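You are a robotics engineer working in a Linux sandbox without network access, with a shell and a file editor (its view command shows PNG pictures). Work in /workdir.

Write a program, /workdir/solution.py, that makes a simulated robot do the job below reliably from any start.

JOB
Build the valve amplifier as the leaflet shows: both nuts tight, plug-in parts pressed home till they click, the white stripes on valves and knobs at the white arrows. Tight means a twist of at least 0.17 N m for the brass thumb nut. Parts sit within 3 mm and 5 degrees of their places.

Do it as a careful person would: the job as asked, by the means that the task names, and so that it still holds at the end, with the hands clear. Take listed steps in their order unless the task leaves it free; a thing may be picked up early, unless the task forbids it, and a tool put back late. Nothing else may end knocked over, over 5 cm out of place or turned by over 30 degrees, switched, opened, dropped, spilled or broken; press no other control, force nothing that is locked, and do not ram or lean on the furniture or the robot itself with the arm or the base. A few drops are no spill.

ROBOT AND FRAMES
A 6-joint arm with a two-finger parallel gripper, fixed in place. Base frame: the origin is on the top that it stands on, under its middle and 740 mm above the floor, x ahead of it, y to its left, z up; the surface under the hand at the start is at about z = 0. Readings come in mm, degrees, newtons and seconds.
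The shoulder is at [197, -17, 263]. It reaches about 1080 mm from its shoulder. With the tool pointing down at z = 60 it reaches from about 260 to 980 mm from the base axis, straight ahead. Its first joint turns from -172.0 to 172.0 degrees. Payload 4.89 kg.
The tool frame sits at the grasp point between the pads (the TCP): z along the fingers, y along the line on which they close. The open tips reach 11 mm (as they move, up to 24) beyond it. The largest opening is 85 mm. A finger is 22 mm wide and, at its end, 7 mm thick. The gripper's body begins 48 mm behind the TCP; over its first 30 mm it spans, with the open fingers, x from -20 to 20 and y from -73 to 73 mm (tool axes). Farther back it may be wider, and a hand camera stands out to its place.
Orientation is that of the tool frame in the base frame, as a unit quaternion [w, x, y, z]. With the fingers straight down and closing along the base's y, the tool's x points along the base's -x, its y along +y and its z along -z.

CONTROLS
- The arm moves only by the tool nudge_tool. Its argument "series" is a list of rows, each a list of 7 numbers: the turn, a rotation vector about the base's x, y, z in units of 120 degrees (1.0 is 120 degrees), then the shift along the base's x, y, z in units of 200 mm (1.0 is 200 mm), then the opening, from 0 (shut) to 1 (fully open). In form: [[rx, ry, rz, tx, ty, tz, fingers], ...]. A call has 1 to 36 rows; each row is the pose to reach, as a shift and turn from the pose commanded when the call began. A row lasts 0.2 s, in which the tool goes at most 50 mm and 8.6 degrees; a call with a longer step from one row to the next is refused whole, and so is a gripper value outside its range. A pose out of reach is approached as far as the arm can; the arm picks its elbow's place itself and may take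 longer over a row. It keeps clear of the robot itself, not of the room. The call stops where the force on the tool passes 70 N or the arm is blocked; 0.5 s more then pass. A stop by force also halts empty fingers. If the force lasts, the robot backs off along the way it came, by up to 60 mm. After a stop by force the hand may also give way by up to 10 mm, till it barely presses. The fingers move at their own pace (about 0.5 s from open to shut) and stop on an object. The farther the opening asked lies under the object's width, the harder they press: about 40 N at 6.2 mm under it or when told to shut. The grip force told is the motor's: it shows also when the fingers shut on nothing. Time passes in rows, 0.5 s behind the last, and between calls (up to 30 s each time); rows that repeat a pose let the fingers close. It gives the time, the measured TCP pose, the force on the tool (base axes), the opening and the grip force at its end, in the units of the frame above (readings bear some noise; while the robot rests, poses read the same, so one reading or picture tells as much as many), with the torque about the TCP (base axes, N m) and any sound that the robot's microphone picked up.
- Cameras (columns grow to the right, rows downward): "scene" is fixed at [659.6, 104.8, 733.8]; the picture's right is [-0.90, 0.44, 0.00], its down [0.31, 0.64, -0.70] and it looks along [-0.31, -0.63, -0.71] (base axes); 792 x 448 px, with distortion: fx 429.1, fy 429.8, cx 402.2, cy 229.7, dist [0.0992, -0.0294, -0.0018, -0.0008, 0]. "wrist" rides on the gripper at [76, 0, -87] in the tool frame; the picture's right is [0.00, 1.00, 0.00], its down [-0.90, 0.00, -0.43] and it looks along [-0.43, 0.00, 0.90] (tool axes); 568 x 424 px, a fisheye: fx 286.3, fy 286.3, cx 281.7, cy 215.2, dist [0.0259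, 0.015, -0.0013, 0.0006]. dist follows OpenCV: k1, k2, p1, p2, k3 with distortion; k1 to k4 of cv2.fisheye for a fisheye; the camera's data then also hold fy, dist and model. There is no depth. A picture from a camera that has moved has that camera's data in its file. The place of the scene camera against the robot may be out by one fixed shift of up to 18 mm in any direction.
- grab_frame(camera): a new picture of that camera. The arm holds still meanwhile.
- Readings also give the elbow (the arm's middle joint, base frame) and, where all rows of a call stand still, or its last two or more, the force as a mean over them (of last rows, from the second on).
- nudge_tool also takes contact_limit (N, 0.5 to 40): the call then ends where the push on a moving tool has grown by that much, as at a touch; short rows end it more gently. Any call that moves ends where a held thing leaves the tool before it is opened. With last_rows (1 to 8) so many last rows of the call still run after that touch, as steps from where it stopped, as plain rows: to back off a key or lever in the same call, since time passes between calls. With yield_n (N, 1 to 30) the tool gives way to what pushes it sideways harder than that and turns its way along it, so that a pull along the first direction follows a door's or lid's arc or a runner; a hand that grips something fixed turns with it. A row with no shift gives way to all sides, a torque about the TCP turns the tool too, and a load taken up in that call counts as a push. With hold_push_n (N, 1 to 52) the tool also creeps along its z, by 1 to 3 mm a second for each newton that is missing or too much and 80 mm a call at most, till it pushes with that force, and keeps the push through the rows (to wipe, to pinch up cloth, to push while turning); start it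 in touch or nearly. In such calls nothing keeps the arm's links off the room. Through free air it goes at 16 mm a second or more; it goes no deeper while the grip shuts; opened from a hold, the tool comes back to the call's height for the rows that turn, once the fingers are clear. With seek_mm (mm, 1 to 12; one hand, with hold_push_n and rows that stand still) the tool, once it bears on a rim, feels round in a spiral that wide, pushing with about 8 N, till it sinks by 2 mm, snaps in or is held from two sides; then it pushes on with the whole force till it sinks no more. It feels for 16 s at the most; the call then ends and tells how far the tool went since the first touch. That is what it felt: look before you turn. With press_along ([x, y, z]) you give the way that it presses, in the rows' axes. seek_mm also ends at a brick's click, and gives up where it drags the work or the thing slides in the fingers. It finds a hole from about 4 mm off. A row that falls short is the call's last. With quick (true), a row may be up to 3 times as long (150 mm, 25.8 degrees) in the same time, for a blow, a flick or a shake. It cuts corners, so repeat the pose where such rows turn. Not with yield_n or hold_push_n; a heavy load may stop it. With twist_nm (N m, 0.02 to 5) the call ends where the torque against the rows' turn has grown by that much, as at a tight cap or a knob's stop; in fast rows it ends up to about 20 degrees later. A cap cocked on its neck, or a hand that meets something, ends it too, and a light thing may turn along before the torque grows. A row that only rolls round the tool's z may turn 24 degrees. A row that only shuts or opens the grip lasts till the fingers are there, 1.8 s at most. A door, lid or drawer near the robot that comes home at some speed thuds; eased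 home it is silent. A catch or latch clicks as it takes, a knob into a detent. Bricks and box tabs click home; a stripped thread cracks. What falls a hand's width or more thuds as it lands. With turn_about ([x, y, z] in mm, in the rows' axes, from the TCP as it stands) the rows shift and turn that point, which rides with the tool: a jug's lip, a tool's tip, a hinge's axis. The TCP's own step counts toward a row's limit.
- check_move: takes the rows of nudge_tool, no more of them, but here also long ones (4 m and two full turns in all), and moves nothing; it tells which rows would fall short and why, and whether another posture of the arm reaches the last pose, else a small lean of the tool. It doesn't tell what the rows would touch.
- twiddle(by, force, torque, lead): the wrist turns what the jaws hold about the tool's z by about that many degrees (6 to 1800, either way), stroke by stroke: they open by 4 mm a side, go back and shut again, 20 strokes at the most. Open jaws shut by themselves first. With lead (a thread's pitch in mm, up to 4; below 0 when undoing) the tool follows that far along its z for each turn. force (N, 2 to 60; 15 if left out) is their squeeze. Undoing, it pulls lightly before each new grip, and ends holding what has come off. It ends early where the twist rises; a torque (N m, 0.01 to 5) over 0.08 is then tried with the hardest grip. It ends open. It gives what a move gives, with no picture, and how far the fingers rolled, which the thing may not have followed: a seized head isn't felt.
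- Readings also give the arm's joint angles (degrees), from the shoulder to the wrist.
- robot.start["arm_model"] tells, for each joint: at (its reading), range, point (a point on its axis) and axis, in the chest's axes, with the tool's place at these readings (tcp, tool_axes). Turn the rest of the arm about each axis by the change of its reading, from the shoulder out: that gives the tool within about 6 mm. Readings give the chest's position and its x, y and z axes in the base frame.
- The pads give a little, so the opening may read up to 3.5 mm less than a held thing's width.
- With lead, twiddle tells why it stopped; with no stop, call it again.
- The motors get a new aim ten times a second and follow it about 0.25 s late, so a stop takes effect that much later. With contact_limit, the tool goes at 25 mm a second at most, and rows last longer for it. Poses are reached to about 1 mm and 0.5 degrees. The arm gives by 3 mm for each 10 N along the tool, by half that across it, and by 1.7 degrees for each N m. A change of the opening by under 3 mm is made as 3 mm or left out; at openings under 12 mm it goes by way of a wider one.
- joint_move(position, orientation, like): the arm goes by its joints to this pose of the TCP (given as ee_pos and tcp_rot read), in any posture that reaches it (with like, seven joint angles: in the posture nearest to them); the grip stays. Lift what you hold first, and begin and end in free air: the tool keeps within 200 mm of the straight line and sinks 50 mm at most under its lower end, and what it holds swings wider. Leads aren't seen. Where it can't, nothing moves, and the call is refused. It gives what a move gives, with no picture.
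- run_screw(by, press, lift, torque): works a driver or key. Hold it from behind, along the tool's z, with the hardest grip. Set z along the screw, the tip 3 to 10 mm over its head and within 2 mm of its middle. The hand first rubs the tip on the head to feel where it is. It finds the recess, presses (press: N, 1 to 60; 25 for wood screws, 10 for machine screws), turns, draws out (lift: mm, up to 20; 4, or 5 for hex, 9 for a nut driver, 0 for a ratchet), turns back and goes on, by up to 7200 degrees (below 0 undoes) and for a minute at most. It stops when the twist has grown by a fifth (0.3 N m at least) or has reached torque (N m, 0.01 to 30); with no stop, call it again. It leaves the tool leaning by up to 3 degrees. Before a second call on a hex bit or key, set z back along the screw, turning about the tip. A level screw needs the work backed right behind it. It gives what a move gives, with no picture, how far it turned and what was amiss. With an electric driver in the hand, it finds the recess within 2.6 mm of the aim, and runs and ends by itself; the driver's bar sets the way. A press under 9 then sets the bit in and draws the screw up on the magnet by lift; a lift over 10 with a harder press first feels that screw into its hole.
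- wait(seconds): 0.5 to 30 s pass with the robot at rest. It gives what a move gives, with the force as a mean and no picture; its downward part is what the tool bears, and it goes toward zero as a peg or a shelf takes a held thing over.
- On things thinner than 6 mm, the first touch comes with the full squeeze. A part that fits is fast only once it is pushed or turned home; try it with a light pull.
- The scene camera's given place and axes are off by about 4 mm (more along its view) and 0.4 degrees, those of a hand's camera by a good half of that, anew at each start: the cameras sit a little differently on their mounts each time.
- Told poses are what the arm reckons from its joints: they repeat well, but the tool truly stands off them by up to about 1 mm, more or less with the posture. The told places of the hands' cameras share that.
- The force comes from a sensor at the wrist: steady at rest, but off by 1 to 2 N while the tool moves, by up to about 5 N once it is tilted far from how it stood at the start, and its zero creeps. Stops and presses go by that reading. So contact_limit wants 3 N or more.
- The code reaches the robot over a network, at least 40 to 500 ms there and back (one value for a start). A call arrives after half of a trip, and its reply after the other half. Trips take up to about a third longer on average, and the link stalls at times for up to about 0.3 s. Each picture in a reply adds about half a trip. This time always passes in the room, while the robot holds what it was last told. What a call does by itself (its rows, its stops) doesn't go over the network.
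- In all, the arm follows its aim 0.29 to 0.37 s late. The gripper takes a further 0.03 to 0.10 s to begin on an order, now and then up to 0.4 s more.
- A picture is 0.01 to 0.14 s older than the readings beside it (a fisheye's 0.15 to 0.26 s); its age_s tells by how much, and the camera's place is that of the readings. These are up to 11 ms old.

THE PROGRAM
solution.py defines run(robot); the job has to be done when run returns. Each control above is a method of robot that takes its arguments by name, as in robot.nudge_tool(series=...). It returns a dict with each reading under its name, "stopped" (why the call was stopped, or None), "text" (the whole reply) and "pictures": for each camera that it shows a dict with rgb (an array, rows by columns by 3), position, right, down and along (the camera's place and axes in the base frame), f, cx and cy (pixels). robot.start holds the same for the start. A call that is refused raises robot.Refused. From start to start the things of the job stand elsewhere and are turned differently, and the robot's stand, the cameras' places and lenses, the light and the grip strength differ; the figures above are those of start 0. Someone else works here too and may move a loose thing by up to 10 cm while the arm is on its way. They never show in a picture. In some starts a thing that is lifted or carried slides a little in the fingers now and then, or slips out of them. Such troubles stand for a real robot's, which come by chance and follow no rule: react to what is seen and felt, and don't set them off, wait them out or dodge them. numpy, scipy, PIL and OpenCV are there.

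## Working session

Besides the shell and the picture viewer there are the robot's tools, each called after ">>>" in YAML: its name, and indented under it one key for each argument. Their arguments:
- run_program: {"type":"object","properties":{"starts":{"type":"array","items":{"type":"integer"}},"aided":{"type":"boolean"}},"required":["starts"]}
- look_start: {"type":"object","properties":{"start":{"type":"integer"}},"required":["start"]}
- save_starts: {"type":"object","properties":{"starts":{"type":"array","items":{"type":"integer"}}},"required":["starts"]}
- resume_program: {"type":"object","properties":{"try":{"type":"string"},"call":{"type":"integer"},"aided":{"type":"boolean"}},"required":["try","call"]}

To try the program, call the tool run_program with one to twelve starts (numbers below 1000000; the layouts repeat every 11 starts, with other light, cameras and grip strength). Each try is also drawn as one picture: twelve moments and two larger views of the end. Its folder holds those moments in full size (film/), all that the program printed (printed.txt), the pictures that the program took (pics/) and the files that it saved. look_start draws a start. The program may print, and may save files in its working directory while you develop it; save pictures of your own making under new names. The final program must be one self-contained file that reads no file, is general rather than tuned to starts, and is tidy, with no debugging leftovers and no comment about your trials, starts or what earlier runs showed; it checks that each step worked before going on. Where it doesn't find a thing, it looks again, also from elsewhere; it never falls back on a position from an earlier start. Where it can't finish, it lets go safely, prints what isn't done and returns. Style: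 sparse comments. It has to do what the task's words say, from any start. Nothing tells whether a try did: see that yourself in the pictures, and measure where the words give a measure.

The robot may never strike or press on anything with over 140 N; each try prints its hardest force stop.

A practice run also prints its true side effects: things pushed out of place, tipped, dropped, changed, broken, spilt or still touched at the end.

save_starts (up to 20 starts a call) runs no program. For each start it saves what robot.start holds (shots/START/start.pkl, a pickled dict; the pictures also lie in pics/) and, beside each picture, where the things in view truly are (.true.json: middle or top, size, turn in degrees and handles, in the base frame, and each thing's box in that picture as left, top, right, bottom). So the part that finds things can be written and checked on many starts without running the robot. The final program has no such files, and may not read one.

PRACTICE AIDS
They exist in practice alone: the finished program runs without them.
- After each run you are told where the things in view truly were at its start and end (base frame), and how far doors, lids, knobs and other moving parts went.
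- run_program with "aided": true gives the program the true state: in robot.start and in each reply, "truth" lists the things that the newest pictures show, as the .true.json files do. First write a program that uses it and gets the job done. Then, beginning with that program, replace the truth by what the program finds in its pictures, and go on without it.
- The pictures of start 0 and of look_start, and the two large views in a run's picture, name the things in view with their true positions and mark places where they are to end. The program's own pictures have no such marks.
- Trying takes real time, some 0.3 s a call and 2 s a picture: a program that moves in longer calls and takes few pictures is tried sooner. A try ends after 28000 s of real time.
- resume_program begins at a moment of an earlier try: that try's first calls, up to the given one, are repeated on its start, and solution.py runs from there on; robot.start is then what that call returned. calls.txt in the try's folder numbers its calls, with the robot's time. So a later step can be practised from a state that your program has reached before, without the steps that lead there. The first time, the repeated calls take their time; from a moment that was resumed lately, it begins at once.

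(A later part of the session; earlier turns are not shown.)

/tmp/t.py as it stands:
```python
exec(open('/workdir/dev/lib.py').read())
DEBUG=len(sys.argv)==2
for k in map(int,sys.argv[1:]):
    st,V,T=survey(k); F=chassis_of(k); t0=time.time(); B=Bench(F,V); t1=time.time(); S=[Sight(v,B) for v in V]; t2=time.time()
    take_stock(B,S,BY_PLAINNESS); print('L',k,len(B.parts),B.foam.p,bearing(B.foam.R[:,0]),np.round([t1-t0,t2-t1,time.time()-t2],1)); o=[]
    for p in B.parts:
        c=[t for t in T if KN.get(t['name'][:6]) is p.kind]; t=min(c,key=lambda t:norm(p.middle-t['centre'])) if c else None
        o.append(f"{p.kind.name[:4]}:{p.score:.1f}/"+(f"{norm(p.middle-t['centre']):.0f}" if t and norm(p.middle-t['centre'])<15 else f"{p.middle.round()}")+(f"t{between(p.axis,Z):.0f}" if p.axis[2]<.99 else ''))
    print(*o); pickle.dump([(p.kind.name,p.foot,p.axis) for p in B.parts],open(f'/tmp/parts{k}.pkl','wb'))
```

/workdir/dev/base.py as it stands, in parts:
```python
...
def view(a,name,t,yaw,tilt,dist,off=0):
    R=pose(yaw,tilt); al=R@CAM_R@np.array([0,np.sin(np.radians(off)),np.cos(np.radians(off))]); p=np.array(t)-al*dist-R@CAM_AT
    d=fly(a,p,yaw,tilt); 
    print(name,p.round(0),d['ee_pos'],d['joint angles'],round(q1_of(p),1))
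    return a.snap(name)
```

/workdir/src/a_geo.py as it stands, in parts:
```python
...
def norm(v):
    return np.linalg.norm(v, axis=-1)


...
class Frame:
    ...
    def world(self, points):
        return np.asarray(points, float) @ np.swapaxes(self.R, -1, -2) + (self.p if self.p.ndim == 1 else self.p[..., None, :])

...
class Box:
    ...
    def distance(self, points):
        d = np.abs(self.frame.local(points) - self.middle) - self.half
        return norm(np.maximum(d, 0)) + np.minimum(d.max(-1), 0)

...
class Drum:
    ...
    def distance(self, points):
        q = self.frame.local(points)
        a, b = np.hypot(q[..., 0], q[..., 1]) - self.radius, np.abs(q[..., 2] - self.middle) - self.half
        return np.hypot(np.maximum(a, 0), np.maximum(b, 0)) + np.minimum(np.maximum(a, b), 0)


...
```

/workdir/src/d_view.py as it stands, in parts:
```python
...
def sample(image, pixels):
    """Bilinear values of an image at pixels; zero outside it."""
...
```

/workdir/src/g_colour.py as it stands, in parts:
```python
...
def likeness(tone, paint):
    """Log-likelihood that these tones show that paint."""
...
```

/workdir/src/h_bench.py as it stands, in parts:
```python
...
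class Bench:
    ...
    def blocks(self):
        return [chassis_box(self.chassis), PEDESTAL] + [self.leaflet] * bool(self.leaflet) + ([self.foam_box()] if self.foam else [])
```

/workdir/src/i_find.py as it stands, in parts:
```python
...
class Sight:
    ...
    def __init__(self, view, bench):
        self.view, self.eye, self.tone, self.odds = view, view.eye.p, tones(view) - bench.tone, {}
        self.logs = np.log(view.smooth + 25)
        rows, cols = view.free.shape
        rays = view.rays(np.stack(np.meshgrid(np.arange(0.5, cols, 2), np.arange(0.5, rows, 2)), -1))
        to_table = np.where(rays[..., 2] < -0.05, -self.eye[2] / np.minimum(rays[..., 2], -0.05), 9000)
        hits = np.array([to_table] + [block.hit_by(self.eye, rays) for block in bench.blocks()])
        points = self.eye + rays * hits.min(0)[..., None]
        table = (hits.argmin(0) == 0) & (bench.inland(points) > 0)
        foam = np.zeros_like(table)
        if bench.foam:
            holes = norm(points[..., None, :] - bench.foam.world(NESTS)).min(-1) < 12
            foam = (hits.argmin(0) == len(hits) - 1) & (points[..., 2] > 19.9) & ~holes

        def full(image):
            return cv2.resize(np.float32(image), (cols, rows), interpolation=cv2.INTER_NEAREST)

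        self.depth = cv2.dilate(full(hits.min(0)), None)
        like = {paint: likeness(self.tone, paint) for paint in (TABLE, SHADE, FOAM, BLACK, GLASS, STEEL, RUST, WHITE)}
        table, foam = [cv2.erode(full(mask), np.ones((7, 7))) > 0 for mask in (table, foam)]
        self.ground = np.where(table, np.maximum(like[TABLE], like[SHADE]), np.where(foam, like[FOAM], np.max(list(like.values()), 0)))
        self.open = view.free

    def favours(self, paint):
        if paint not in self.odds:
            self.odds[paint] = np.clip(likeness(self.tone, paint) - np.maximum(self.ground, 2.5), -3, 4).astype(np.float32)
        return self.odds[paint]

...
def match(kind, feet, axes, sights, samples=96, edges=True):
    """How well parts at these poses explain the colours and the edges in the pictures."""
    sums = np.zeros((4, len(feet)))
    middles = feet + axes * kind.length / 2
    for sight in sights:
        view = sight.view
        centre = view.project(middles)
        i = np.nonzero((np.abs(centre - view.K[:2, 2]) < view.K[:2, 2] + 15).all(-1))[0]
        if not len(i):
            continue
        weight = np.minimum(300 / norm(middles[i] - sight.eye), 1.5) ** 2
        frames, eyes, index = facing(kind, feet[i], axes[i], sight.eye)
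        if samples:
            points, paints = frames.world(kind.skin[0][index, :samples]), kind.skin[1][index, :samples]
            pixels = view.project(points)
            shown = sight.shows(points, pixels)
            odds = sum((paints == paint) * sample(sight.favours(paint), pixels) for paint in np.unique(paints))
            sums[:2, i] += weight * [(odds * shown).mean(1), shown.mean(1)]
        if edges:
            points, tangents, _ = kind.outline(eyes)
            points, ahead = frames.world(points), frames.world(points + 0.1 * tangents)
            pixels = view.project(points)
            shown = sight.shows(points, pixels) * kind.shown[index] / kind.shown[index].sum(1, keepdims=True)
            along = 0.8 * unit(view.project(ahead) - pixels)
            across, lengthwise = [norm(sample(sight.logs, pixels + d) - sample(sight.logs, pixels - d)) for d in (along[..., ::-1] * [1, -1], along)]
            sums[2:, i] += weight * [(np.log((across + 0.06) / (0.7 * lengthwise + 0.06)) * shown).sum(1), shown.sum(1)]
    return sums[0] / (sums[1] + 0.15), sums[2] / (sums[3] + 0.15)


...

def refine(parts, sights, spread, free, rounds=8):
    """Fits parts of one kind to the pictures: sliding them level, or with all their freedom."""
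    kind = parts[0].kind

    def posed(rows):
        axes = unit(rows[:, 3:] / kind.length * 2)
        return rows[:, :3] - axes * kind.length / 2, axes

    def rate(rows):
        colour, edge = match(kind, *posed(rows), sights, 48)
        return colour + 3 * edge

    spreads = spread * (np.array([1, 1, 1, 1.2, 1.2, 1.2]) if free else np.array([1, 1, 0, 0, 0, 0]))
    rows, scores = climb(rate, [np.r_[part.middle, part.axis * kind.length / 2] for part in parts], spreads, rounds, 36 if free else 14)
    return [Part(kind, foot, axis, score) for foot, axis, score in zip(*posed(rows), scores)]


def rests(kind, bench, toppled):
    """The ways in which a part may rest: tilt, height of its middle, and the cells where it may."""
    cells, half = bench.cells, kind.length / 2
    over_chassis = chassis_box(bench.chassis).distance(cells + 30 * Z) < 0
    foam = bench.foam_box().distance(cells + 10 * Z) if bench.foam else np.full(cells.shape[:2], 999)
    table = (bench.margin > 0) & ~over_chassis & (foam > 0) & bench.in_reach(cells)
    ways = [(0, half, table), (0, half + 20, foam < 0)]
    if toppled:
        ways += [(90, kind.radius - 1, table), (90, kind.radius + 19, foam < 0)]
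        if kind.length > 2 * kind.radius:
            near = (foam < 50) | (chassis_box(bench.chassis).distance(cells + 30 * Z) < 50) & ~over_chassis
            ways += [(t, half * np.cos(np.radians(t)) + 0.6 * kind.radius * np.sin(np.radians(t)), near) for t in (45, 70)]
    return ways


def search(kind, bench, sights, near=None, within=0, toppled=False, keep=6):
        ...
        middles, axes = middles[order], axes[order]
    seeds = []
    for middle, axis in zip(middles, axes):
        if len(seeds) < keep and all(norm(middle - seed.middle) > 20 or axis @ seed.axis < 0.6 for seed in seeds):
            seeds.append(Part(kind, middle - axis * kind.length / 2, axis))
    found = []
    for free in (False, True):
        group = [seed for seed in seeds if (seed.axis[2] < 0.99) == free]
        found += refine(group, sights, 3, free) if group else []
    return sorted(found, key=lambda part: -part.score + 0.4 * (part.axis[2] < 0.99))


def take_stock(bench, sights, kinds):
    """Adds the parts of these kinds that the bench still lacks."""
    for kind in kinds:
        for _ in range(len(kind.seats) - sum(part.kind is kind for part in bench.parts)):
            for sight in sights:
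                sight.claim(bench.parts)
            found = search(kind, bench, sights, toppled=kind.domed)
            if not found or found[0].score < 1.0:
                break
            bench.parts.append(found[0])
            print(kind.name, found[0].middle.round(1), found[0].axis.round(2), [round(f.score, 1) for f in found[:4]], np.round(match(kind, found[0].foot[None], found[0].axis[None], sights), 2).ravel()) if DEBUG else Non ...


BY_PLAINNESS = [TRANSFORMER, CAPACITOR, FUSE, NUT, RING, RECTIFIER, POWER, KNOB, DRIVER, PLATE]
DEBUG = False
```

View /tmp/w.png

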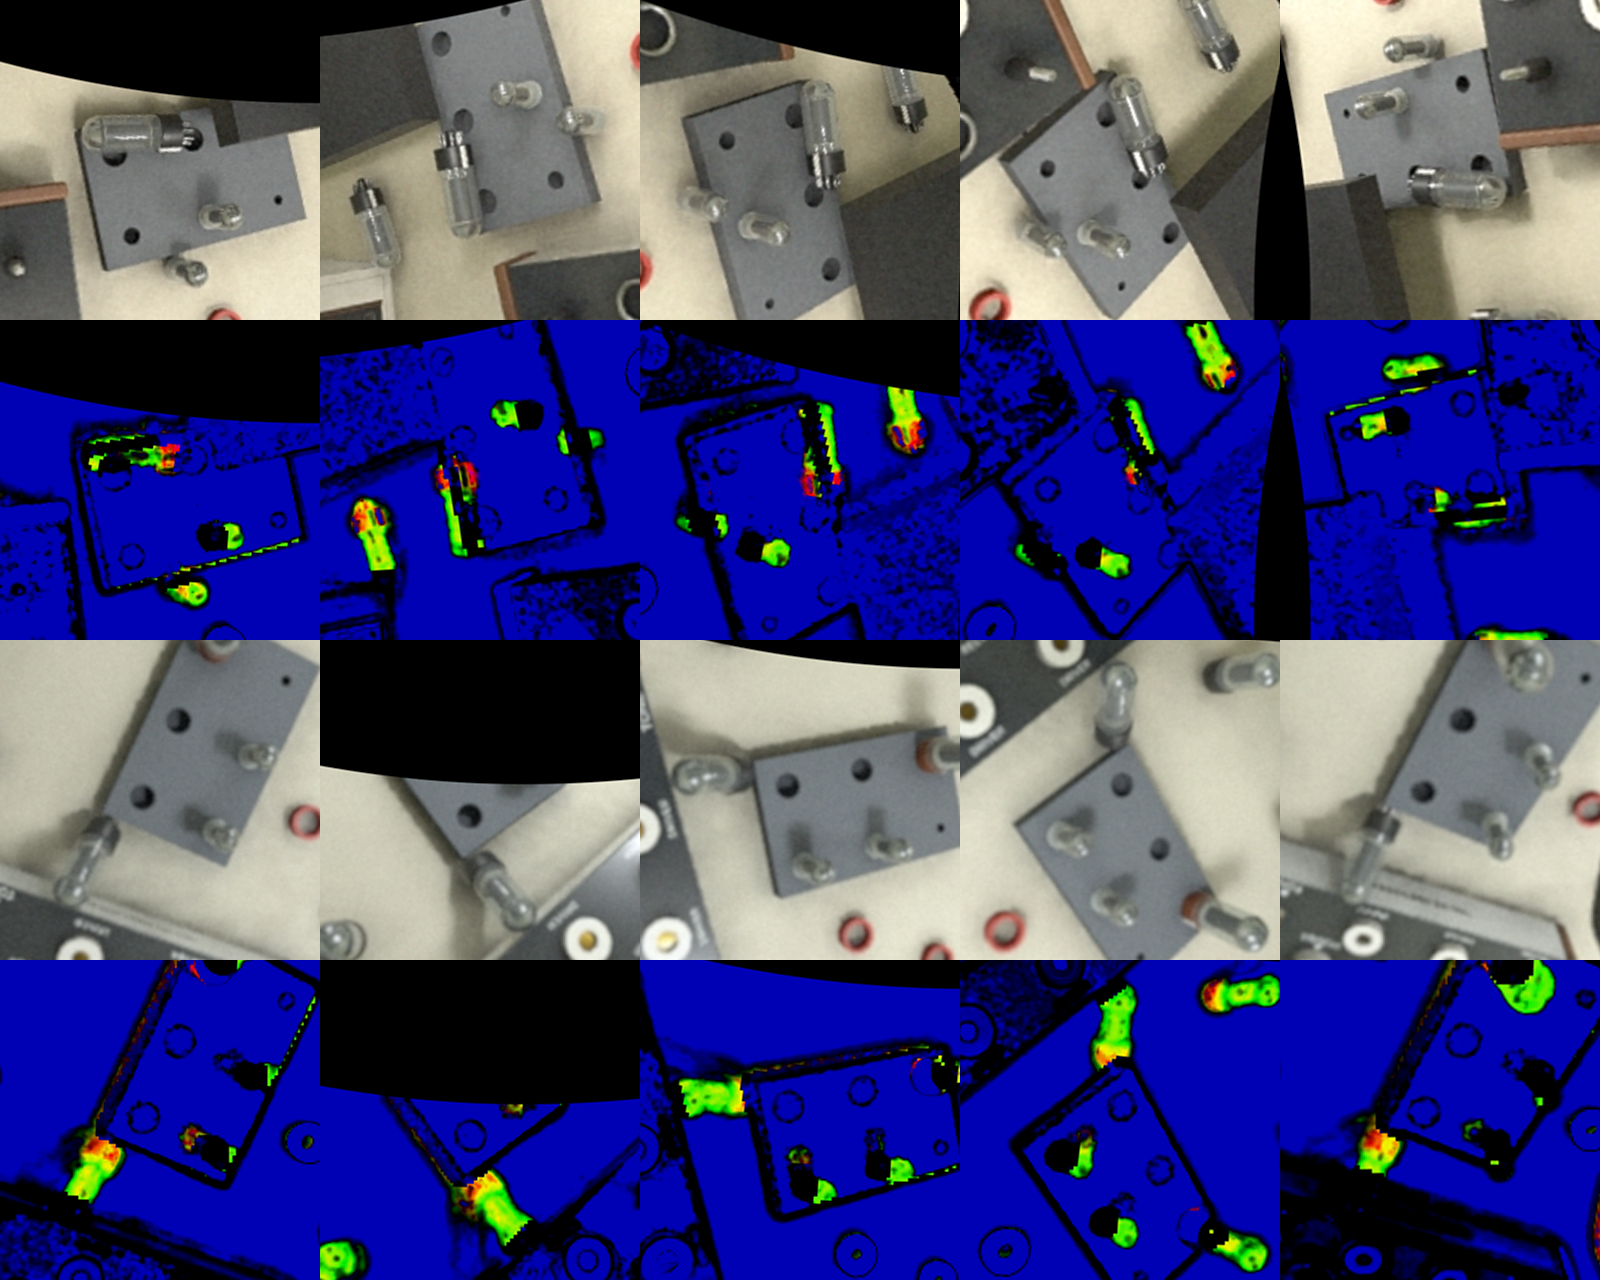

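```bash
cd /workdir; python3 - <<'E'
s=open('src/i_find.py').read()
a=s.index("        foam = np.zeros_like(table)"); b=s.index("        self.open = view.free\n")
s=s[:a]+'''        dark, foam = hits.argmin(0) == 2, np.zeros_like(table)
        if bench.foam:
            dark |= hits.argmin(0) == len(hits) - 1
            foam = (hits.argmin(0) == len(hits) - 1) & (points[..., 2] > 19.9) & (norm(points[..., None, :] - bench.foam.world(NESTS)).min(-1) > 11)

        def full(image):
            return cv2.resize(np.float32(image), (cols, rows), interpolation=cv2.INTER_NEAREST)

        self.depth = cv2.dilate(full(hits.min(0)), None)
        like = {paint: likeness(self.tone, paint) for paint in (TABLE, SHADE, FOAM, BLACK, GLASS, STEEL, RUST, WHITE)}
        table, foam, dark = [cv2.erode(full(mask), np.ones((7, 7))) > 0 for mask in (table, foam, dark)]
        self.ground = np.select([table, foam, dark], [np.maximum(like[TABLE], like[SHADE]), like[FOAM], np.maximum(like[FOAM], like[BLACK])],
                                np.max(list(like.values()), 0))
        self.plain = np.float32(table | dark)
'''+s[b:]
s=s.replace("-3, 4).astype(np.float32)","-3, 3).astype(np.float32)")
s=s.replace("sums[:2, i] += weight * [(odds * shown).mean(1), shown.mean(1)]","sums[:2, i] += weight * [(odds * shown).mean(1), (shown * (0.4 + 0.6 * sample(sight.plain, pixels))).mean(1)]")
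s=s.replace('''def refine(parts, sights, spread, free, rounds=8):''','''def unsupported(kind, feet, axes, bench):
    """How far parts at these poses float above what could bear them, or sink into it."""
    lying = np.sqrt(np.maximum(1 - axes[:, 2] ** 2, 0))
    gaps = [feet[:, 2] + axes[:, 2] * z - r * lying for r, low, high, _ in kind.drums for z in (low, high)]
    if kind.domed:
        gaps.append(feet[:, 2] + axes[:, 2] * kind.drums[-1][2] - kind.drums[-1][0])
    radius = min(kind.drums[-1][0], kind.length / 2)
    core = feet + axes * np.linspace(radius, kind.length - radius, 4)[:, None, None]
    gaps += [block.distance(core).min(0) - radius for block in bench.blocks()]
    return np.abs(np.min(gaps, 0))


def refine(parts, bench, sights, spread, free, rounds=8):''')
s=s.replace("        return colour + 3 * edge\n","        return colour + 3 * edge - (0.15 * np.maximum(unsupported(kind, *posed(rows), bench) - 2, 0) if free else 0)\n")
s=s.replace("refine(group, sights, 3, free)","refine(group, bench, sights, 3, free)")
s=s.replace("    ways = [(0, half, table), (0, half + 20, foam < 0)]","    ways = [(0, half, table)] + [(0, half + 20, foam < 0)] * (not kind.domed)")
s=s.replace("KNOB, DRIVER, PLATE]","KNOB, PLATE, DRIVER]")
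s=s.replace("[round(f.score, 1) for f in found[:4]]","np.round([f.score for f in found[:4]], 1)")
open('src/i_find.py','w').write(s)
E
export OMP_NUM_THREADS=1 OPENBLAS_NUM_THREADS=1; (python3 /tmp/t.py 0 1 2 3 4 > /tmp/o1 2>&1 &  python3 /tmp/t.py 5 6 7 8 9 10 > /tmp/o2 2>&1; wait); cat /tmp/o1 /tmp/o2
```

```text
L 0 18 [ 222.88 -266.88    0.  ] 88.0 [ 8.2  0.9 13.7]
ring:5.3/1 ring:4.9/3 capa:5.7/2 capa:5.4/1 fuse:5.9/[  51. -440.   14.] thum:6.3/1 thum:6.2/1 damp:6.1/0 damp:5.8/1 rect:4.2/[ 187. -194.   57.] powe:5.5/1 powe:5.5/1 knob:7.0/[ 361. -144.    9.] knob:7.0/1 clam:6.3/1 clam:6.3/1 driv:4.8/1 driv:4.2/1
L 1 18 [ 274.47 -259.09    0.  ] 88.0 [7.5 1.  9.4]
ring:5.0/1 ring:4.3/1 capa:5.1/2 capa:5.0/2 fuse:5.3/[ 405. -364.   14.] thum:5.4/1 thum:5.3/2 damp:6.4/2 damp:6.2/1 rect:3.7/[ 240. -187.   57.] powe:4.7/2 powe:3.9/2 knob:6.6/[335. -95.   9.] knob:6.1/1 clam:4.5/2 clam:4.1/2 driv:4.6/2 driv:3.9/1
L 2 18 [264.19 303.94   0.  ] 178.0 [ 6.5  0.9 11. ]
ring:4.6/3 ring:4.5/1 capa:4.9/1 capa:4.7/1 fuse:1.2/[ 49. 250.  14.] thum:5.0/1 thum:4.1/1 damp:6.1/1 damp:5.6/2 rect:4.8/[105. 295.  15.]t92 powe:4.7/0 powe:3.7/2 knob:5.8/2 knob:5.6/[210. 543.   9.] clam:4.0/1 clam:3.0/1 driv:5.0/2t91 driv:4.2/1
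L 3 18 [ 175.42 -213.63    0.  ] 89.00000000000001 [ 7.   0.9 10.9]
ring:4.8/4 ring:4.7/4 capa:5.0/1 capa:5.0/1 fuse:6.1/[ 327. -276.   14.] thum:5.1/1 thum:5.0/1 damp:6.5/2 damp:6.4/1 rect:5.0/[269. -38.  16.]t90 powe:3.9/5t84 powe:1.3/[135. -46.  46.] knob:6.6/[ 438. -140.    9.] knob:6.4/1 clam:5.2/1 clam:5.2/1 driv:4.3/2 driv:3.2/1
L 4 18 [ 173.82 -265.43    0.  ] 88.0 [ 7.   0.9 12.2]
ring:5.6/2 ring:5.2/1 capa:5.9/1 capa:5.3/2 fuse:5.3/[ 403. -300.   14.] thum:6.1/0 thum:5.6/1 damp:6.7/1 damp:6.5/1 rect:4.7/[198. -80.  15.]t90 powe:5.0/0 powe:3.8/1 knob:7.0/[ 298. -191.    9.] knob:6.9/0 clam:6.3/1 clam:5.9/1 driv:4.5/1 driv:4.0/1
L 5 18 [ 271.79 -265.61    0.  ] 91.0 [ 7.9  0.9 12.9]
ring:4.6/2 ring:4.6/2 capa:5.3/2 capa:5.0/1 fuse:5.1/[ 443. -258.   14.] thum:5.7/2 thum:5.2/2 damp:6.2/1 damp:6.2/2 rect:5.1/[285. -78.  16.]t88 powe:3.8/2 powe:3.7/1 knob:6.8/2 knob:6.4/[ 540. -199.    9.] clam:5.7/2 clam:5.5/2 driv:4.6/1 driv:4.3/2
L 6 18 [ 189.57 -276.28    0.  ] 86.0 [ 7.   0.9 11.3]
ring:5.1/1 ring:4.6/0 capa:5.4/2 capa:4.7/2 fuse:5.5/[ 426. -502.   14.] thum:5.4/1 thum:5.3/1 damp:6.2/1 damp:6.1/1 rect:4.3/[ 329. -186.   16.]t89 powe:3.6/1 powe:3.2/1 knob:6.5/1 knob:6.3/[ 392. -208.    9.] clam:5.5/2 clam:4.9/2 driv:5.3/1t90 driv:4.2/1
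L 7 18 [708.87 399.74   0.  ] 46.0 [ 6.6  0.9 12.2]
ring:5.0/1 ring:5.0/2 capa:5.0/3 capa:4.8/2 fuse:5.1/[577. 401.  14.] thum:5.1/1 thum:4.7/2 damp:6.2/2 damp:5.4/3 rect:4.2/[692. 610.  15.]t93 powe:3.7/1 powe:3.4/2 knob:6.1/[852. 331.   9.] knob:6.1/3 clam:5.1/1 clam:4.9/2 driv:4.3/4 driv:4.3/2
L 8 18 [ 215.52 -206.13    0.  ] 85.0 [ 6.   0.9 12.6]
ring:5.2/1 ring:4.4/2 capa:4.7/2 capa:1.3/[ 409. -246.   22.] fuse:5.4/[ 195. -349.   14.] thum:5.6/0 thum:5.4/1 damp:6.0/1 damp:5.8/0 rect:4.6/[218. -47.  16.]t90 powe:4.7/1t92 powe:3.6/2 knob:6.2/[523. -51.   9.] knob:2.6/[ 161. -534.    9.] clam:5.6/1 clam:5.6/1 driv:4.6/1 driv:4.3/1
L 9 18 [ 299.06 -272.21    0.  ] 88.0 [ 6.9  0.9 10.3]
ring:5.5/1 ring:5.3/2 capa:5.3/3 capa:4.7/2 fuse:5.6/[ 492. -189.   14.] thum:5.7/2 thum:5.5/3 damp:6.4/1 damp:6.4/2 rect:4.8/[ 235. -106.   16.]t91 powe:5.2/2 powe:4.1/1 knob:7.0/2 knob:6.8/[397. -56.   9.] clam:6.0/2 clam:5.3/2 driv:5.8/2t93 driv:3.9/1
L 10 18 [ 271.99 -266.11    0.  ] 88.0 [ 6.5  0.9 10.7]
ring:4.7/1 ring:4.5/2 capa:4.7/2 capa:4.5/2 fuse:4.3/[ 532. -301.   14.] thum:4.9/1 thum:4.8/1 damp:6.3/1 damp:6.2/1 rect:3.7/[ 237. -193.   57.] powe:4.8/0 powe:4.1/1t41 knob:6.2/0 knob:6.1/[ 391. -104.    9.] clam:4.6/1 clam:3.9/1 driv:5.3/1 driv:4.8/1
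```

```bash
cd /workdir; ls; wc -l src/*; cat src/a_geo.py src/b_kin.py src/c_arm.py src/d_view.py
```

```text
dev
pics
runs
shots
solution.py
src
start0
  138 src/a_geo.py
   83 src/b_kin.py
   92 src/c_arm.py
   74 src/d_view.py
   89 src/e_chassis.py
  100 src/f_kinds.py
   39 src/g_colour.py
  118 src/h_bench.py
  209 src/i_find.py
   39 src/z_survey_test.py
  981 total
"""Builds the valve amplifier in the order of its leaflet."""
import cv2
import numpy as np
from scipy import ndimage
from scipy.optimize import least_squares
from scipy.spatial.transform import Rotation

X, Y, Z = np.eye(3)


# ---------------------------------------------------------------- geometry

def norm(v):
    return np.linalg.norm(v, axis=-1)


def unit(v):
    v = np.asarray(v, float)
    return v / (norm(v)[..., None] + 1e-12)


def dot(a, b):
    return (a * b).sum(-1)


def wrap(degrees):
    return (degrees + 180) % 360 - 180


def heading(degrees):
    a = np.radians(degrees)
    return np.stack([np.cos(a), np.sin(a), 0 * a], -1)


def bearing(v):
    return np.degrees(np.arctan2(v[..., 1], v[..., 0]))


def between(a, b):
    return np.degrees(np.arccos(np.clip(dot(a, b), -1, 1)))


def turn(axis, degrees):
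    vector = np.radians(degrees)[..., None] * axis
    return Rotation.from_rotvec(vector.reshape(-1, 3)).as_matrix().reshape(vector.shape[:-1] + (3, 3))


def swing(a, b):
    """The smallest rotation that takes direction a to b."""
    axis = np.cross(a, b)
    return turn(unit(axis) if norm(axis) > 1e-9 else X, between(a, b))


def rotvec(R):
    return Rotation.from_matrix(R).as_rotvec(degrees=True)


def apply(R, v):
    return (R @ np.asarray(v, float)[..., None])[..., 0]


def downward(yaw, pitch=0.0):
    """Tool axes with the camera on the side `yaw`; pitch tips the fingers toward that side."""
    return turn(Z, yaw) @ np.diag([1.0, -1.0, -1.0]) @ turn(Y, pitch)


def grid(*axes):
    return [a.ravel() for a in np.meshgrid(*[np.asarray(a, float) for a in axes], indexing='ij')]


class Frame:
    """One or many rigid poses."""

    def __init__(self, p, R=np.eye(3)):
        self.p, self.R = np.asarray(p, float), np.asarray(R, float)

    def __matmul__(self, other):
        return Frame(self.p + apply(self.R, other.p), self.R @ other.R)

    def __getitem__(self, i):
        return Frame(self.p[i], self.R[i])

    def inverse(self):
        back = np.swapaxes(self.R, -1, -2)
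        return Frame(-apply(back, self.p), back)

    def shifted(self, by):
        p = self.p + by
        return Frame(p, np.broadcast_to(self.R, p.shape[:-1] + (3, 3)))

    def world(self, points):
        return np.asarray(points, float) @ np.swapaxes(self.R, -1, -2) + (self.p if self.p.ndim == 1 else self.p[..., None, :])

    def local(self, points):
        return (points - self.p) @ self.R

    @property
    def axis(self):
        return self.R[..., 2]


class Box:
    def __init__(self, frame, low, high):
        self.frame, self.middle, self.half = frame, np.add(low, high) / 2, np.subtract(high, low) / 2

    def distance(self, points):
        d = np.abs(self.frame.local(points) - self.middle) - self.half
        return norm(np.maximum(d, 0)) + np.minimum(d.max(-1), 0)

    def hit_by(self, origin, rays):
        start, way = self.frame.local(origin) - self.middle, rays @ self.frame.R + 1e-9
        a, b = (-self.half - start) / way, (self.half - start) / way
        enter, leave = np.minimum(a, b).max(-1), np.maximum(a, b).min(-1)
        return np.where((enter < leave) & (enter > 0), enter, np.inf)


class Drum:
    def __init__(self, frame, radius, low, high):
        self.frame, self.radius, self.middle, self.half = frame, radius, (low + high) / 2, (high - low) / 2

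    def distance(self, points):
        q = self.frame.local(points)
        a, b = np.hypot(q[..., 0], q[..., 1]) - self.radius, np.abs(q[..., 2] - self.middle) - self.half
        return np.hypot(np.maximum(a, 0), np.maximum(b, 0)) + np.minimum(np.maximum(a, b), 0)


class Walls:
    """Whatever lies outside the convex hull of some circles (x, y, radius) that are known to be in the room."""

    def __init__(self, circles):
        circles = np.array(circles, float)
        self.normals = heading(np.arange(0, 360, 20.0))
        self.limits = (circles[:, :2] @ self.normals[:, :2].T + circles[:, 2:]).max(0)

    def distance(self, points):
        return (self.limits - points @ self.normals.T).min(-1)


# ---------------------------------------------------------------- the arm's shape

SHOULDER = np.array([60.0, 0.0, 262.9])
UPPER_ARM, FOREARM, WRIST, HAND = 425.0, 392.0, 100.0, 242.0
JOINT_RANGE = np.array([[-168, 168], [-10, 110], [9, 162], [-64, 271], [12, 168], [-172, 172]], float)
PEDESTAL = Box(Frame([0, 0, 0]), (-130, -215, 0), (148, 132, 105))
POST = Drum(Frame([-95, -168, 0]), 38, 0, 1200)
COLUMN = Drum(Frame([60, 0, 0]), 80, 0, 350)
CAMERA = Frame([75.7, 0, -88.3], np.array([[0, 1, 0], [-0.902, 0, -0.4317], [-0.4317, 0, 0.902]]).T)


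def joints(tool):
    """Joint angles for tool poses, elbow up and wrist down."""
    t, x = tool.R[..., 2], tool.R[..., 0]
    centre = tool.p - HAND * t - SHOULDER
    q1 = np.arctan2(centre[..., 1], centre[..., 0]) - np.arcsin(np.clip(134 / norm(centre[..., :2]), -1, 1))
    out = heading(np.degrees(q1))
    lean = np.arctan2(-dot(t, out), -t[..., 2])
    link = np.cos(lean)[..., None] * out - np.sin(lean)[..., None] * Z
    a, b = dot(centre - WRIST * link, out), (centre - WRIST * link)[..., 2]
    q3 = np.arccos(np.clip((a * a + b * b - UPPER_ARM ** 2 - FOREARM ** 2) / (2 * UPPER_ARM * FOREARM), -1, 1))
    q2 = np.arctan2(a, b) - np.arctan2(FOREARM * np.sin(q3), UPPER_ARM + FOREARM * np.cos(q3))
    q5 = np.arccos(np.clip(dot(t, np.cross(Z, out)), -1, 1))
    q6 = np.arctan2(dot(x, np.cross(link, t)), -dot(x, link))
    return np.degrees(np.stack([q1, q2, q3, q2 + q3 - lean, q5, q6], -1))


def skeleton(q):
    """Tool poses for joint angles, with the elbow, the three wrist points and the sideways direction."""
    _, q2, q3, q4, q5, q6 = np.moveaxis(np.radians(q)[..., None], -2, 0)
    out = heading(q[..., 0])
    side, lean = np.cross(Z, out), q2 + q3 - q4
    elbow = SHOULDER + UPPER_ARM * (np.sin(q2) * out + np.cos(q2) * Z)
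    first = elbow + FOREARM * (np.sin(q2 + q3) * out + np.cos(q2 + q3) * Z) + 7 * side
    link = np.cos(lean) * out - np.sin(lean) * Z
    second = first + 127 * side
    third = second + WRIST * link
    t = np.sin(q5) * (-np.cos(lean) * Z - np.sin(lean) * out) + np.cos(q5) * side
    x = -np.cos(q6) * link + np.sin(q6) * np.cross(link, t)
    return Frame(third + HAND * t, np.stack([x, np.cross(t, x), t], -1)), elbow, first, second, third, side


def tip_reach(opening):
    return np.interp(opening, [0, 12, 25, 40, 55, 70, 85], [23.8, 24.3, 23.9, 22.6, 19.8, 16.2, 10.8])


def hand_balls(opening):
    """The hand as balls (x, y, z, radius) in the tool frame."""
    tip, y = tip_reach(opening), opening / 2
    half = [(x, y + 3.5, tip - z, 3.5) for x in (-7.5, 0, 7.5) for z in (3.5, 10, 17, 24, 31)]
    half += [(x, y + 0.5, tip - 0.5, 0.5) for x in (-10.5, 10.5)] + [(x, y + 6.5, tip - 0.5, 0.5) for x in (-10.5, 10.5)]
    half += [(x, y + 10.5, tip - z, 3.5) for x in (-4, 4) for z in (17, 24, 31)]
    half += [(x, y + out, tip - z, 7) for x in (-6, 6) for out, z in ((8, 42), (17, 49), (25.5, 51))]
    knuckle = np.array([55 + opening / 12, -64 - opening * 0.27])
    half += [(x, *(knuckle * k + np.array([y + 25.5, tip - 51]) * (1 - k)), 8) for x in (-4, 4) for k in (0.25, 0.5, 0.75, 1)]
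    half += [(x, (y + 8) * (1 - k) + 13 * k, (tip - 45) * (1 - k) - 78 * k, 7) for x in (-12, 12) for k in (0.1, 0.4)]
    half += [(x, out, -63, 15) for x in (-8, 8) for out in (6, 22)] + [(0, 42, -80, 13), (82, 10, -101, 19), (55, 8, -112, 16)]
    body = [(0, 0, -z, 41) for z in (110, 135, 165, 200)]
    return np.array(half + [(x, -y, z, r) for x, y, z, r in half] + body)


def clearance(tool, opening, obstacles, load=None):
    """Room left at each pose, negative where something touches or it is out of reach; and the hand's lowest point."""
    q = joints(tool)
    reached, elbow, first, second, third, side = skeleton(q)
    balls = hand_balls(opening) if load is None else np.vstack([hand_balls(opening), load])
    hand, size = tool.world(balls[:, :3]), balls[:, 3]
    wrist = np.stack([first, (first + second) / 2, second, (second + third) / 2, third], 1)
    links = np.stack([elbow + 138 * side] + [elbow + (first - elbow) * k for k in np.arange(0, 0.9, 0.14)], 1)
    arm, girth = np.concatenate([wrist, links], 1), np.array([70, 70, 70, 56, 56, 64, 64] + [54] * 6)

    def gap(things, centres, radii):
        return (np.min([thing.distance(centres) for thing in things], 0) - radii).min(-1)

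    bulky = np.concatenate([hand[:, size > 15], wrist[:, 2:]], 1) - (SHOULDER + 138 * side)[:, None]
    way = unit(elbow - SHOULDER)[:, None]
    off = norm(bulky - np.clip(dot(bulky, way), 0, UPPER_ARM)[..., None] * way) - np.r_[size[size > 15], girth[2:5]]
    room = np.min([gap([PEDESTAL, POST, COLUMN, *obstacles], hand, size), gap([PEDESTAL, POST, *obstacles], arm, girth),
                   gap([COLUMN], wrist, girth[:5]), off.min(-1) - 70], 0)
    inside = ((q > JOINT_RANGE[:, 0]) & (q < JOINT_RANGE[:, 1])).all(-1) & (norm(reached.p - tool.p) < 1)
    return np.where(inside, room, -99.0), (hand[..., 2] - size).min(-1)


# ---------------------------------------------------------------- moving

class Setback(Exception):
    """A step didn't work; it may be tried again."""


class Arm:
    def __init__(self, robot):
        self.robot, self.asked, self.load = robot, 85.0, None
        self.note(robot.start)

    def note(self, reading):
        w, x, y, z = reading['tcp_rot']
        self.pose = Frame(reading['ee_pos'], Rotation.from_quat([x, y, z, w]).as_matrix())
        self.opening, self.force = reading['opening'], np.array(reading['contact_force'], float)
        self.squeeze, self.stopped = reading['gripper_force'], reading['stopped']
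        self.heard, self.reading = str(reading.get('heard') or ''), reading

    def send(self, turns, shifts, **options):
        rows = np.column_stack([np.divide(turns, 120), np.divide(shifts, 200), np.full(len(turns), self.asked / 85)])
        self.note(self.robot.nudge_tool(series=rows.tolist(), **options))

    def line(self, goal, step=45, rest=1, **options):
        way, twist = goal.p - self.pose.p, rotvec(goal.R @ self.pose.R.T)
        n = int(np.clip(np.ceil(max(norm(way) / step, norm(twist) / 8)), 1, 36 - rest))
        share = np.minimum(np.arange(1, n + 1 + rest) / n, 1)[:, None]
        self.send(twist * share, way * share, **options)

    def settle(self, goal):
        for _ in range(2):
            if norm(goal.p - self.pose.p) > 0.4 or norm(rotvec(goal.R @ self.pose.R.T)) > 0.4:
                self.line(goal)

    def grip(self, opening, rows=3):
        self.asked = float(np.clip(opening, 0, 85))
        self.line(self.pose, rest=rows - 1)

    def route(self, goal, obstacles):
        """Poses, one a row, from here to the goal by way of raised poses where the direct way is too tight."""
        ends = [joints(self.pose), joints(goal)]
        opening = self.asked if self.load is None else self.opening

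        def room(poses):
            return np.minimum(*clearance(poses, opening, obstacles, self.load))

        def raised(q, pose, height):
            out = heading(q[0])
            lifted = Frame([*pose.p[:2], max(height, pose.p[2])], pose.R)
            reach = np.clip(dot(pose.p - SHOULDER, out), 430, 760)
            level = Frame((SHOULDER + reach * out + 134 * np.cross(Z, out)) * [1, 1, 0] + height * Z, downward(q[0] + 180 - q[5]))
            return [joints(f) for f in (lifted, level) if room(f[None])[0] > 0]

        vias = [[[]] + [[q] for height in (170, 240, 340, 430) for q in raised(end, pose, height)]
                for end, pose in zip(ends, (self.pose, goal))]
        ways = [np.array([ends[0], *a, *b, ends[1]]) for a in vias[0] for b in vias[1]]
        ways.sort(key=lambda way: norm(np.diff(skeleton(way)[0].p, axis=0)).sum() + 20 * len(way))
        at_ends = room(skeleton(np.array(ends))[0])
        best = (-np.inf, None)
        for way in ways:
            poses = skeleton(np.concatenate([self.spread(a, b) for a, b in zip(way, way[1:])]))[0]
            wanted = np.min([at_ends[0] - 3 + 0.15 * norm(poses.p - self.pose.p), at_ends[1] - 3 + 0.15 * norm(poses.p - goal.p)], 0)
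            spare = (room(poses) - np.minimum(wanted, 22)).min()
            best = max(best, (spare, poses), key=lambda entry: entry[0])
            if spare >= 0:
                break
        if best[0] < -12:
            raise Setback('no free way for the arm')
        return best[1]

    @staticmethod
    def spread(a, b):
        poses = skeleton(np.linspace(a, b, 41))[0]
        cost = np.maximum(norm(np.diff(poses.p, axis=0)) / 42, norm(rotvec(poses.R[1:] @ np.swapaxes(poses.R[:-1], 1, 2))) / 7.8)
        run = np.r_[0, np.cumsum(cost + 1e-6)]
        share = np.interp(np.linspace(0, run[-1], int(np.ceil(run[-1])) + 1)[1:], run, np.linspace(0, 1, 41))
        return a + (b - a) * share[:, None]

    def travel(self, goal, obstacles):
        poses, done = self.route(goal, obstacles), 0
        while done < len(poses.p):
            left = len(poses.p) - done
            rows = list(range(done, done + (left if left <= 21 else 18)))
            done = rows[-1] + 1
            part = poses[rows + rows[-1:]]
            self.send(rotvec(part.R @ self.pose.R.T), part.p - self.pose.p)
            if self.stopped or norm(self.pose.p - part.p[-1]) > 6:
                raise Setback(f'the arm fell short ({self.reading["text"]})')

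    def look(self):
        return View(self.robot.grab_frame(camera='wrist')['pictures']['wrist'], self.pose, self.opening)


# ---------------------------------------------------------------- pictures

class View:
    """A picture with its camera. `mount` is the correction that all pictures of the hand's camera share."""
    mount = np.zeros(6)

    def __init__(self, picture, tool=None, opening=85.0):
        self.rgb, self.tool, self.opening = np.asarray(picture['rgb'])[..., :3], tool, opening
        u, _, v = np.linalg.svd(np.array([picture['right'], picture['down'], picture['along']], float).T)
        self.told = Frame(picture['position'], u @ v)
        self.K = np.array([[picture['f'], 0, picture['cx']], [0, picture['fy'], picture['cy']], [0, 0, 1.0]])
        self.dist, self.fisheye = np.array(picture['dist'], float), picture['model'] == 'fisheye'
        self.image = self.rgb.astype(np.float32)
        self.smooth = cv2.GaussianBlur(self.image, (0, 0), 0.6)
        self.free = self.unhidden()

    def unhidden(self):
        """1 where neither the hand nor the lens's rim hides the room."""
        free = np.zeros(self.rgb.shape[:2], np.uint8)
        free[3:-3, 3:-3] = 1
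        if self.fisheye:
            rows, cols = np.indices(free.shape)
            free[np.hypot(cols - self.K[0, 2], rows - self.K[1, 2]) > 1.09 * self.K[0, 0]] = 0
        if self.tool is not None:
            for *centre, radius in hand_balls(self.opening):
                if centre[2] > -85:
                    centre = self.tool.world(centre)
                    size = self.K[0, 0] * np.arcsin(min(radius / norm(centre - self.eye.p), 1))
                    cv2.circle(free, np.round(self.project(centre)).astype(int).tolist(), int(size * 1.1 + 4), 0, -1)
        return free.astype(np.float32)

    @property
    def eye(self):
        if not self.fisheye:
            return self.told
        return self.told @ Frame(View.mount[:3], Rotation.from_rotvec(View.mount[3:], degrees=True).as_matrix())

    def project(self, points):
        c, k = self.eye.local(points), self.dist
        if self.fisheye:
            r = np.hypot(c[..., 0], c[..., 1]) + 1e-9
            t = np.arctan2(r, c[..., 2])
            s = t * t
            xy = c[..., :2] * (t * (1 + s * (k[0] + s * (k[1] + s * (k[2] + s * k[3])))) / r)[..., None]
        else:
            a, b = np.clip(np.moveaxis(c[..., :2] / np.maximum(c[..., 2:], 1), -1, 0), -1.3, 1.3)
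            s = a * a + b * b
            gain = 1 + s * (k[0] + s * (k[1] + s * k[4]))
            xy = np.stack([a * gain + 2 * k[2] * a * b + k[3] * (s + 2 * a * a),
                           b * gain + 2 * k[3] * a * b + k[2] * (s + 2 * b * b)], -1)
        return xy * self.K[[0, 1], [0, 1]] + self.K[:2, 2]

    def rays(self, pixels):
        undo = cv2.fisheye.undistortPoints if self.fisheye else cv2.undistortPoints
        flat = undo(np.asarray(pixels, float).reshape(-1, 1, 2), self.K, self.dist).reshape(-1, 2)
        return unit(np.c_[flat, np.ones(len(flat))] @ self.eye.R.T).reshape(np.shape(pixels)[:-1] + (3,))


def sample(image, pixels):
    """Bilinear values of an image at pixels; zero outside it."""
    flat = np.asarray(pixels, np.float32).reshape(-1, 2)
    padded = np.zeros((-(-len(flat) // 512) * 512, 2), np.float32)
    padded[:len(flat)] = flat
    values = cv2.remap(image, padded.reshape(-1, 512, 2), None, cv2.INTER_LINEAR)
    return values.reshape(len(padded), -1)[:len(flat)].reshape(np.shape(pixels)[:-1] + image.shape[2:])


def aimed(target, yaw, pitch, distance, above=12.0):
    """The tool pose whose camera sees the target at that distance, so many degrees above the picture's middle."""
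    R = downward(yaw, pitch)
    sight = turn(X, above) @ Z
    return Frame(target - apply(R, CAMERA.p + distance * (CAMERA.R @ sight)), R)
```

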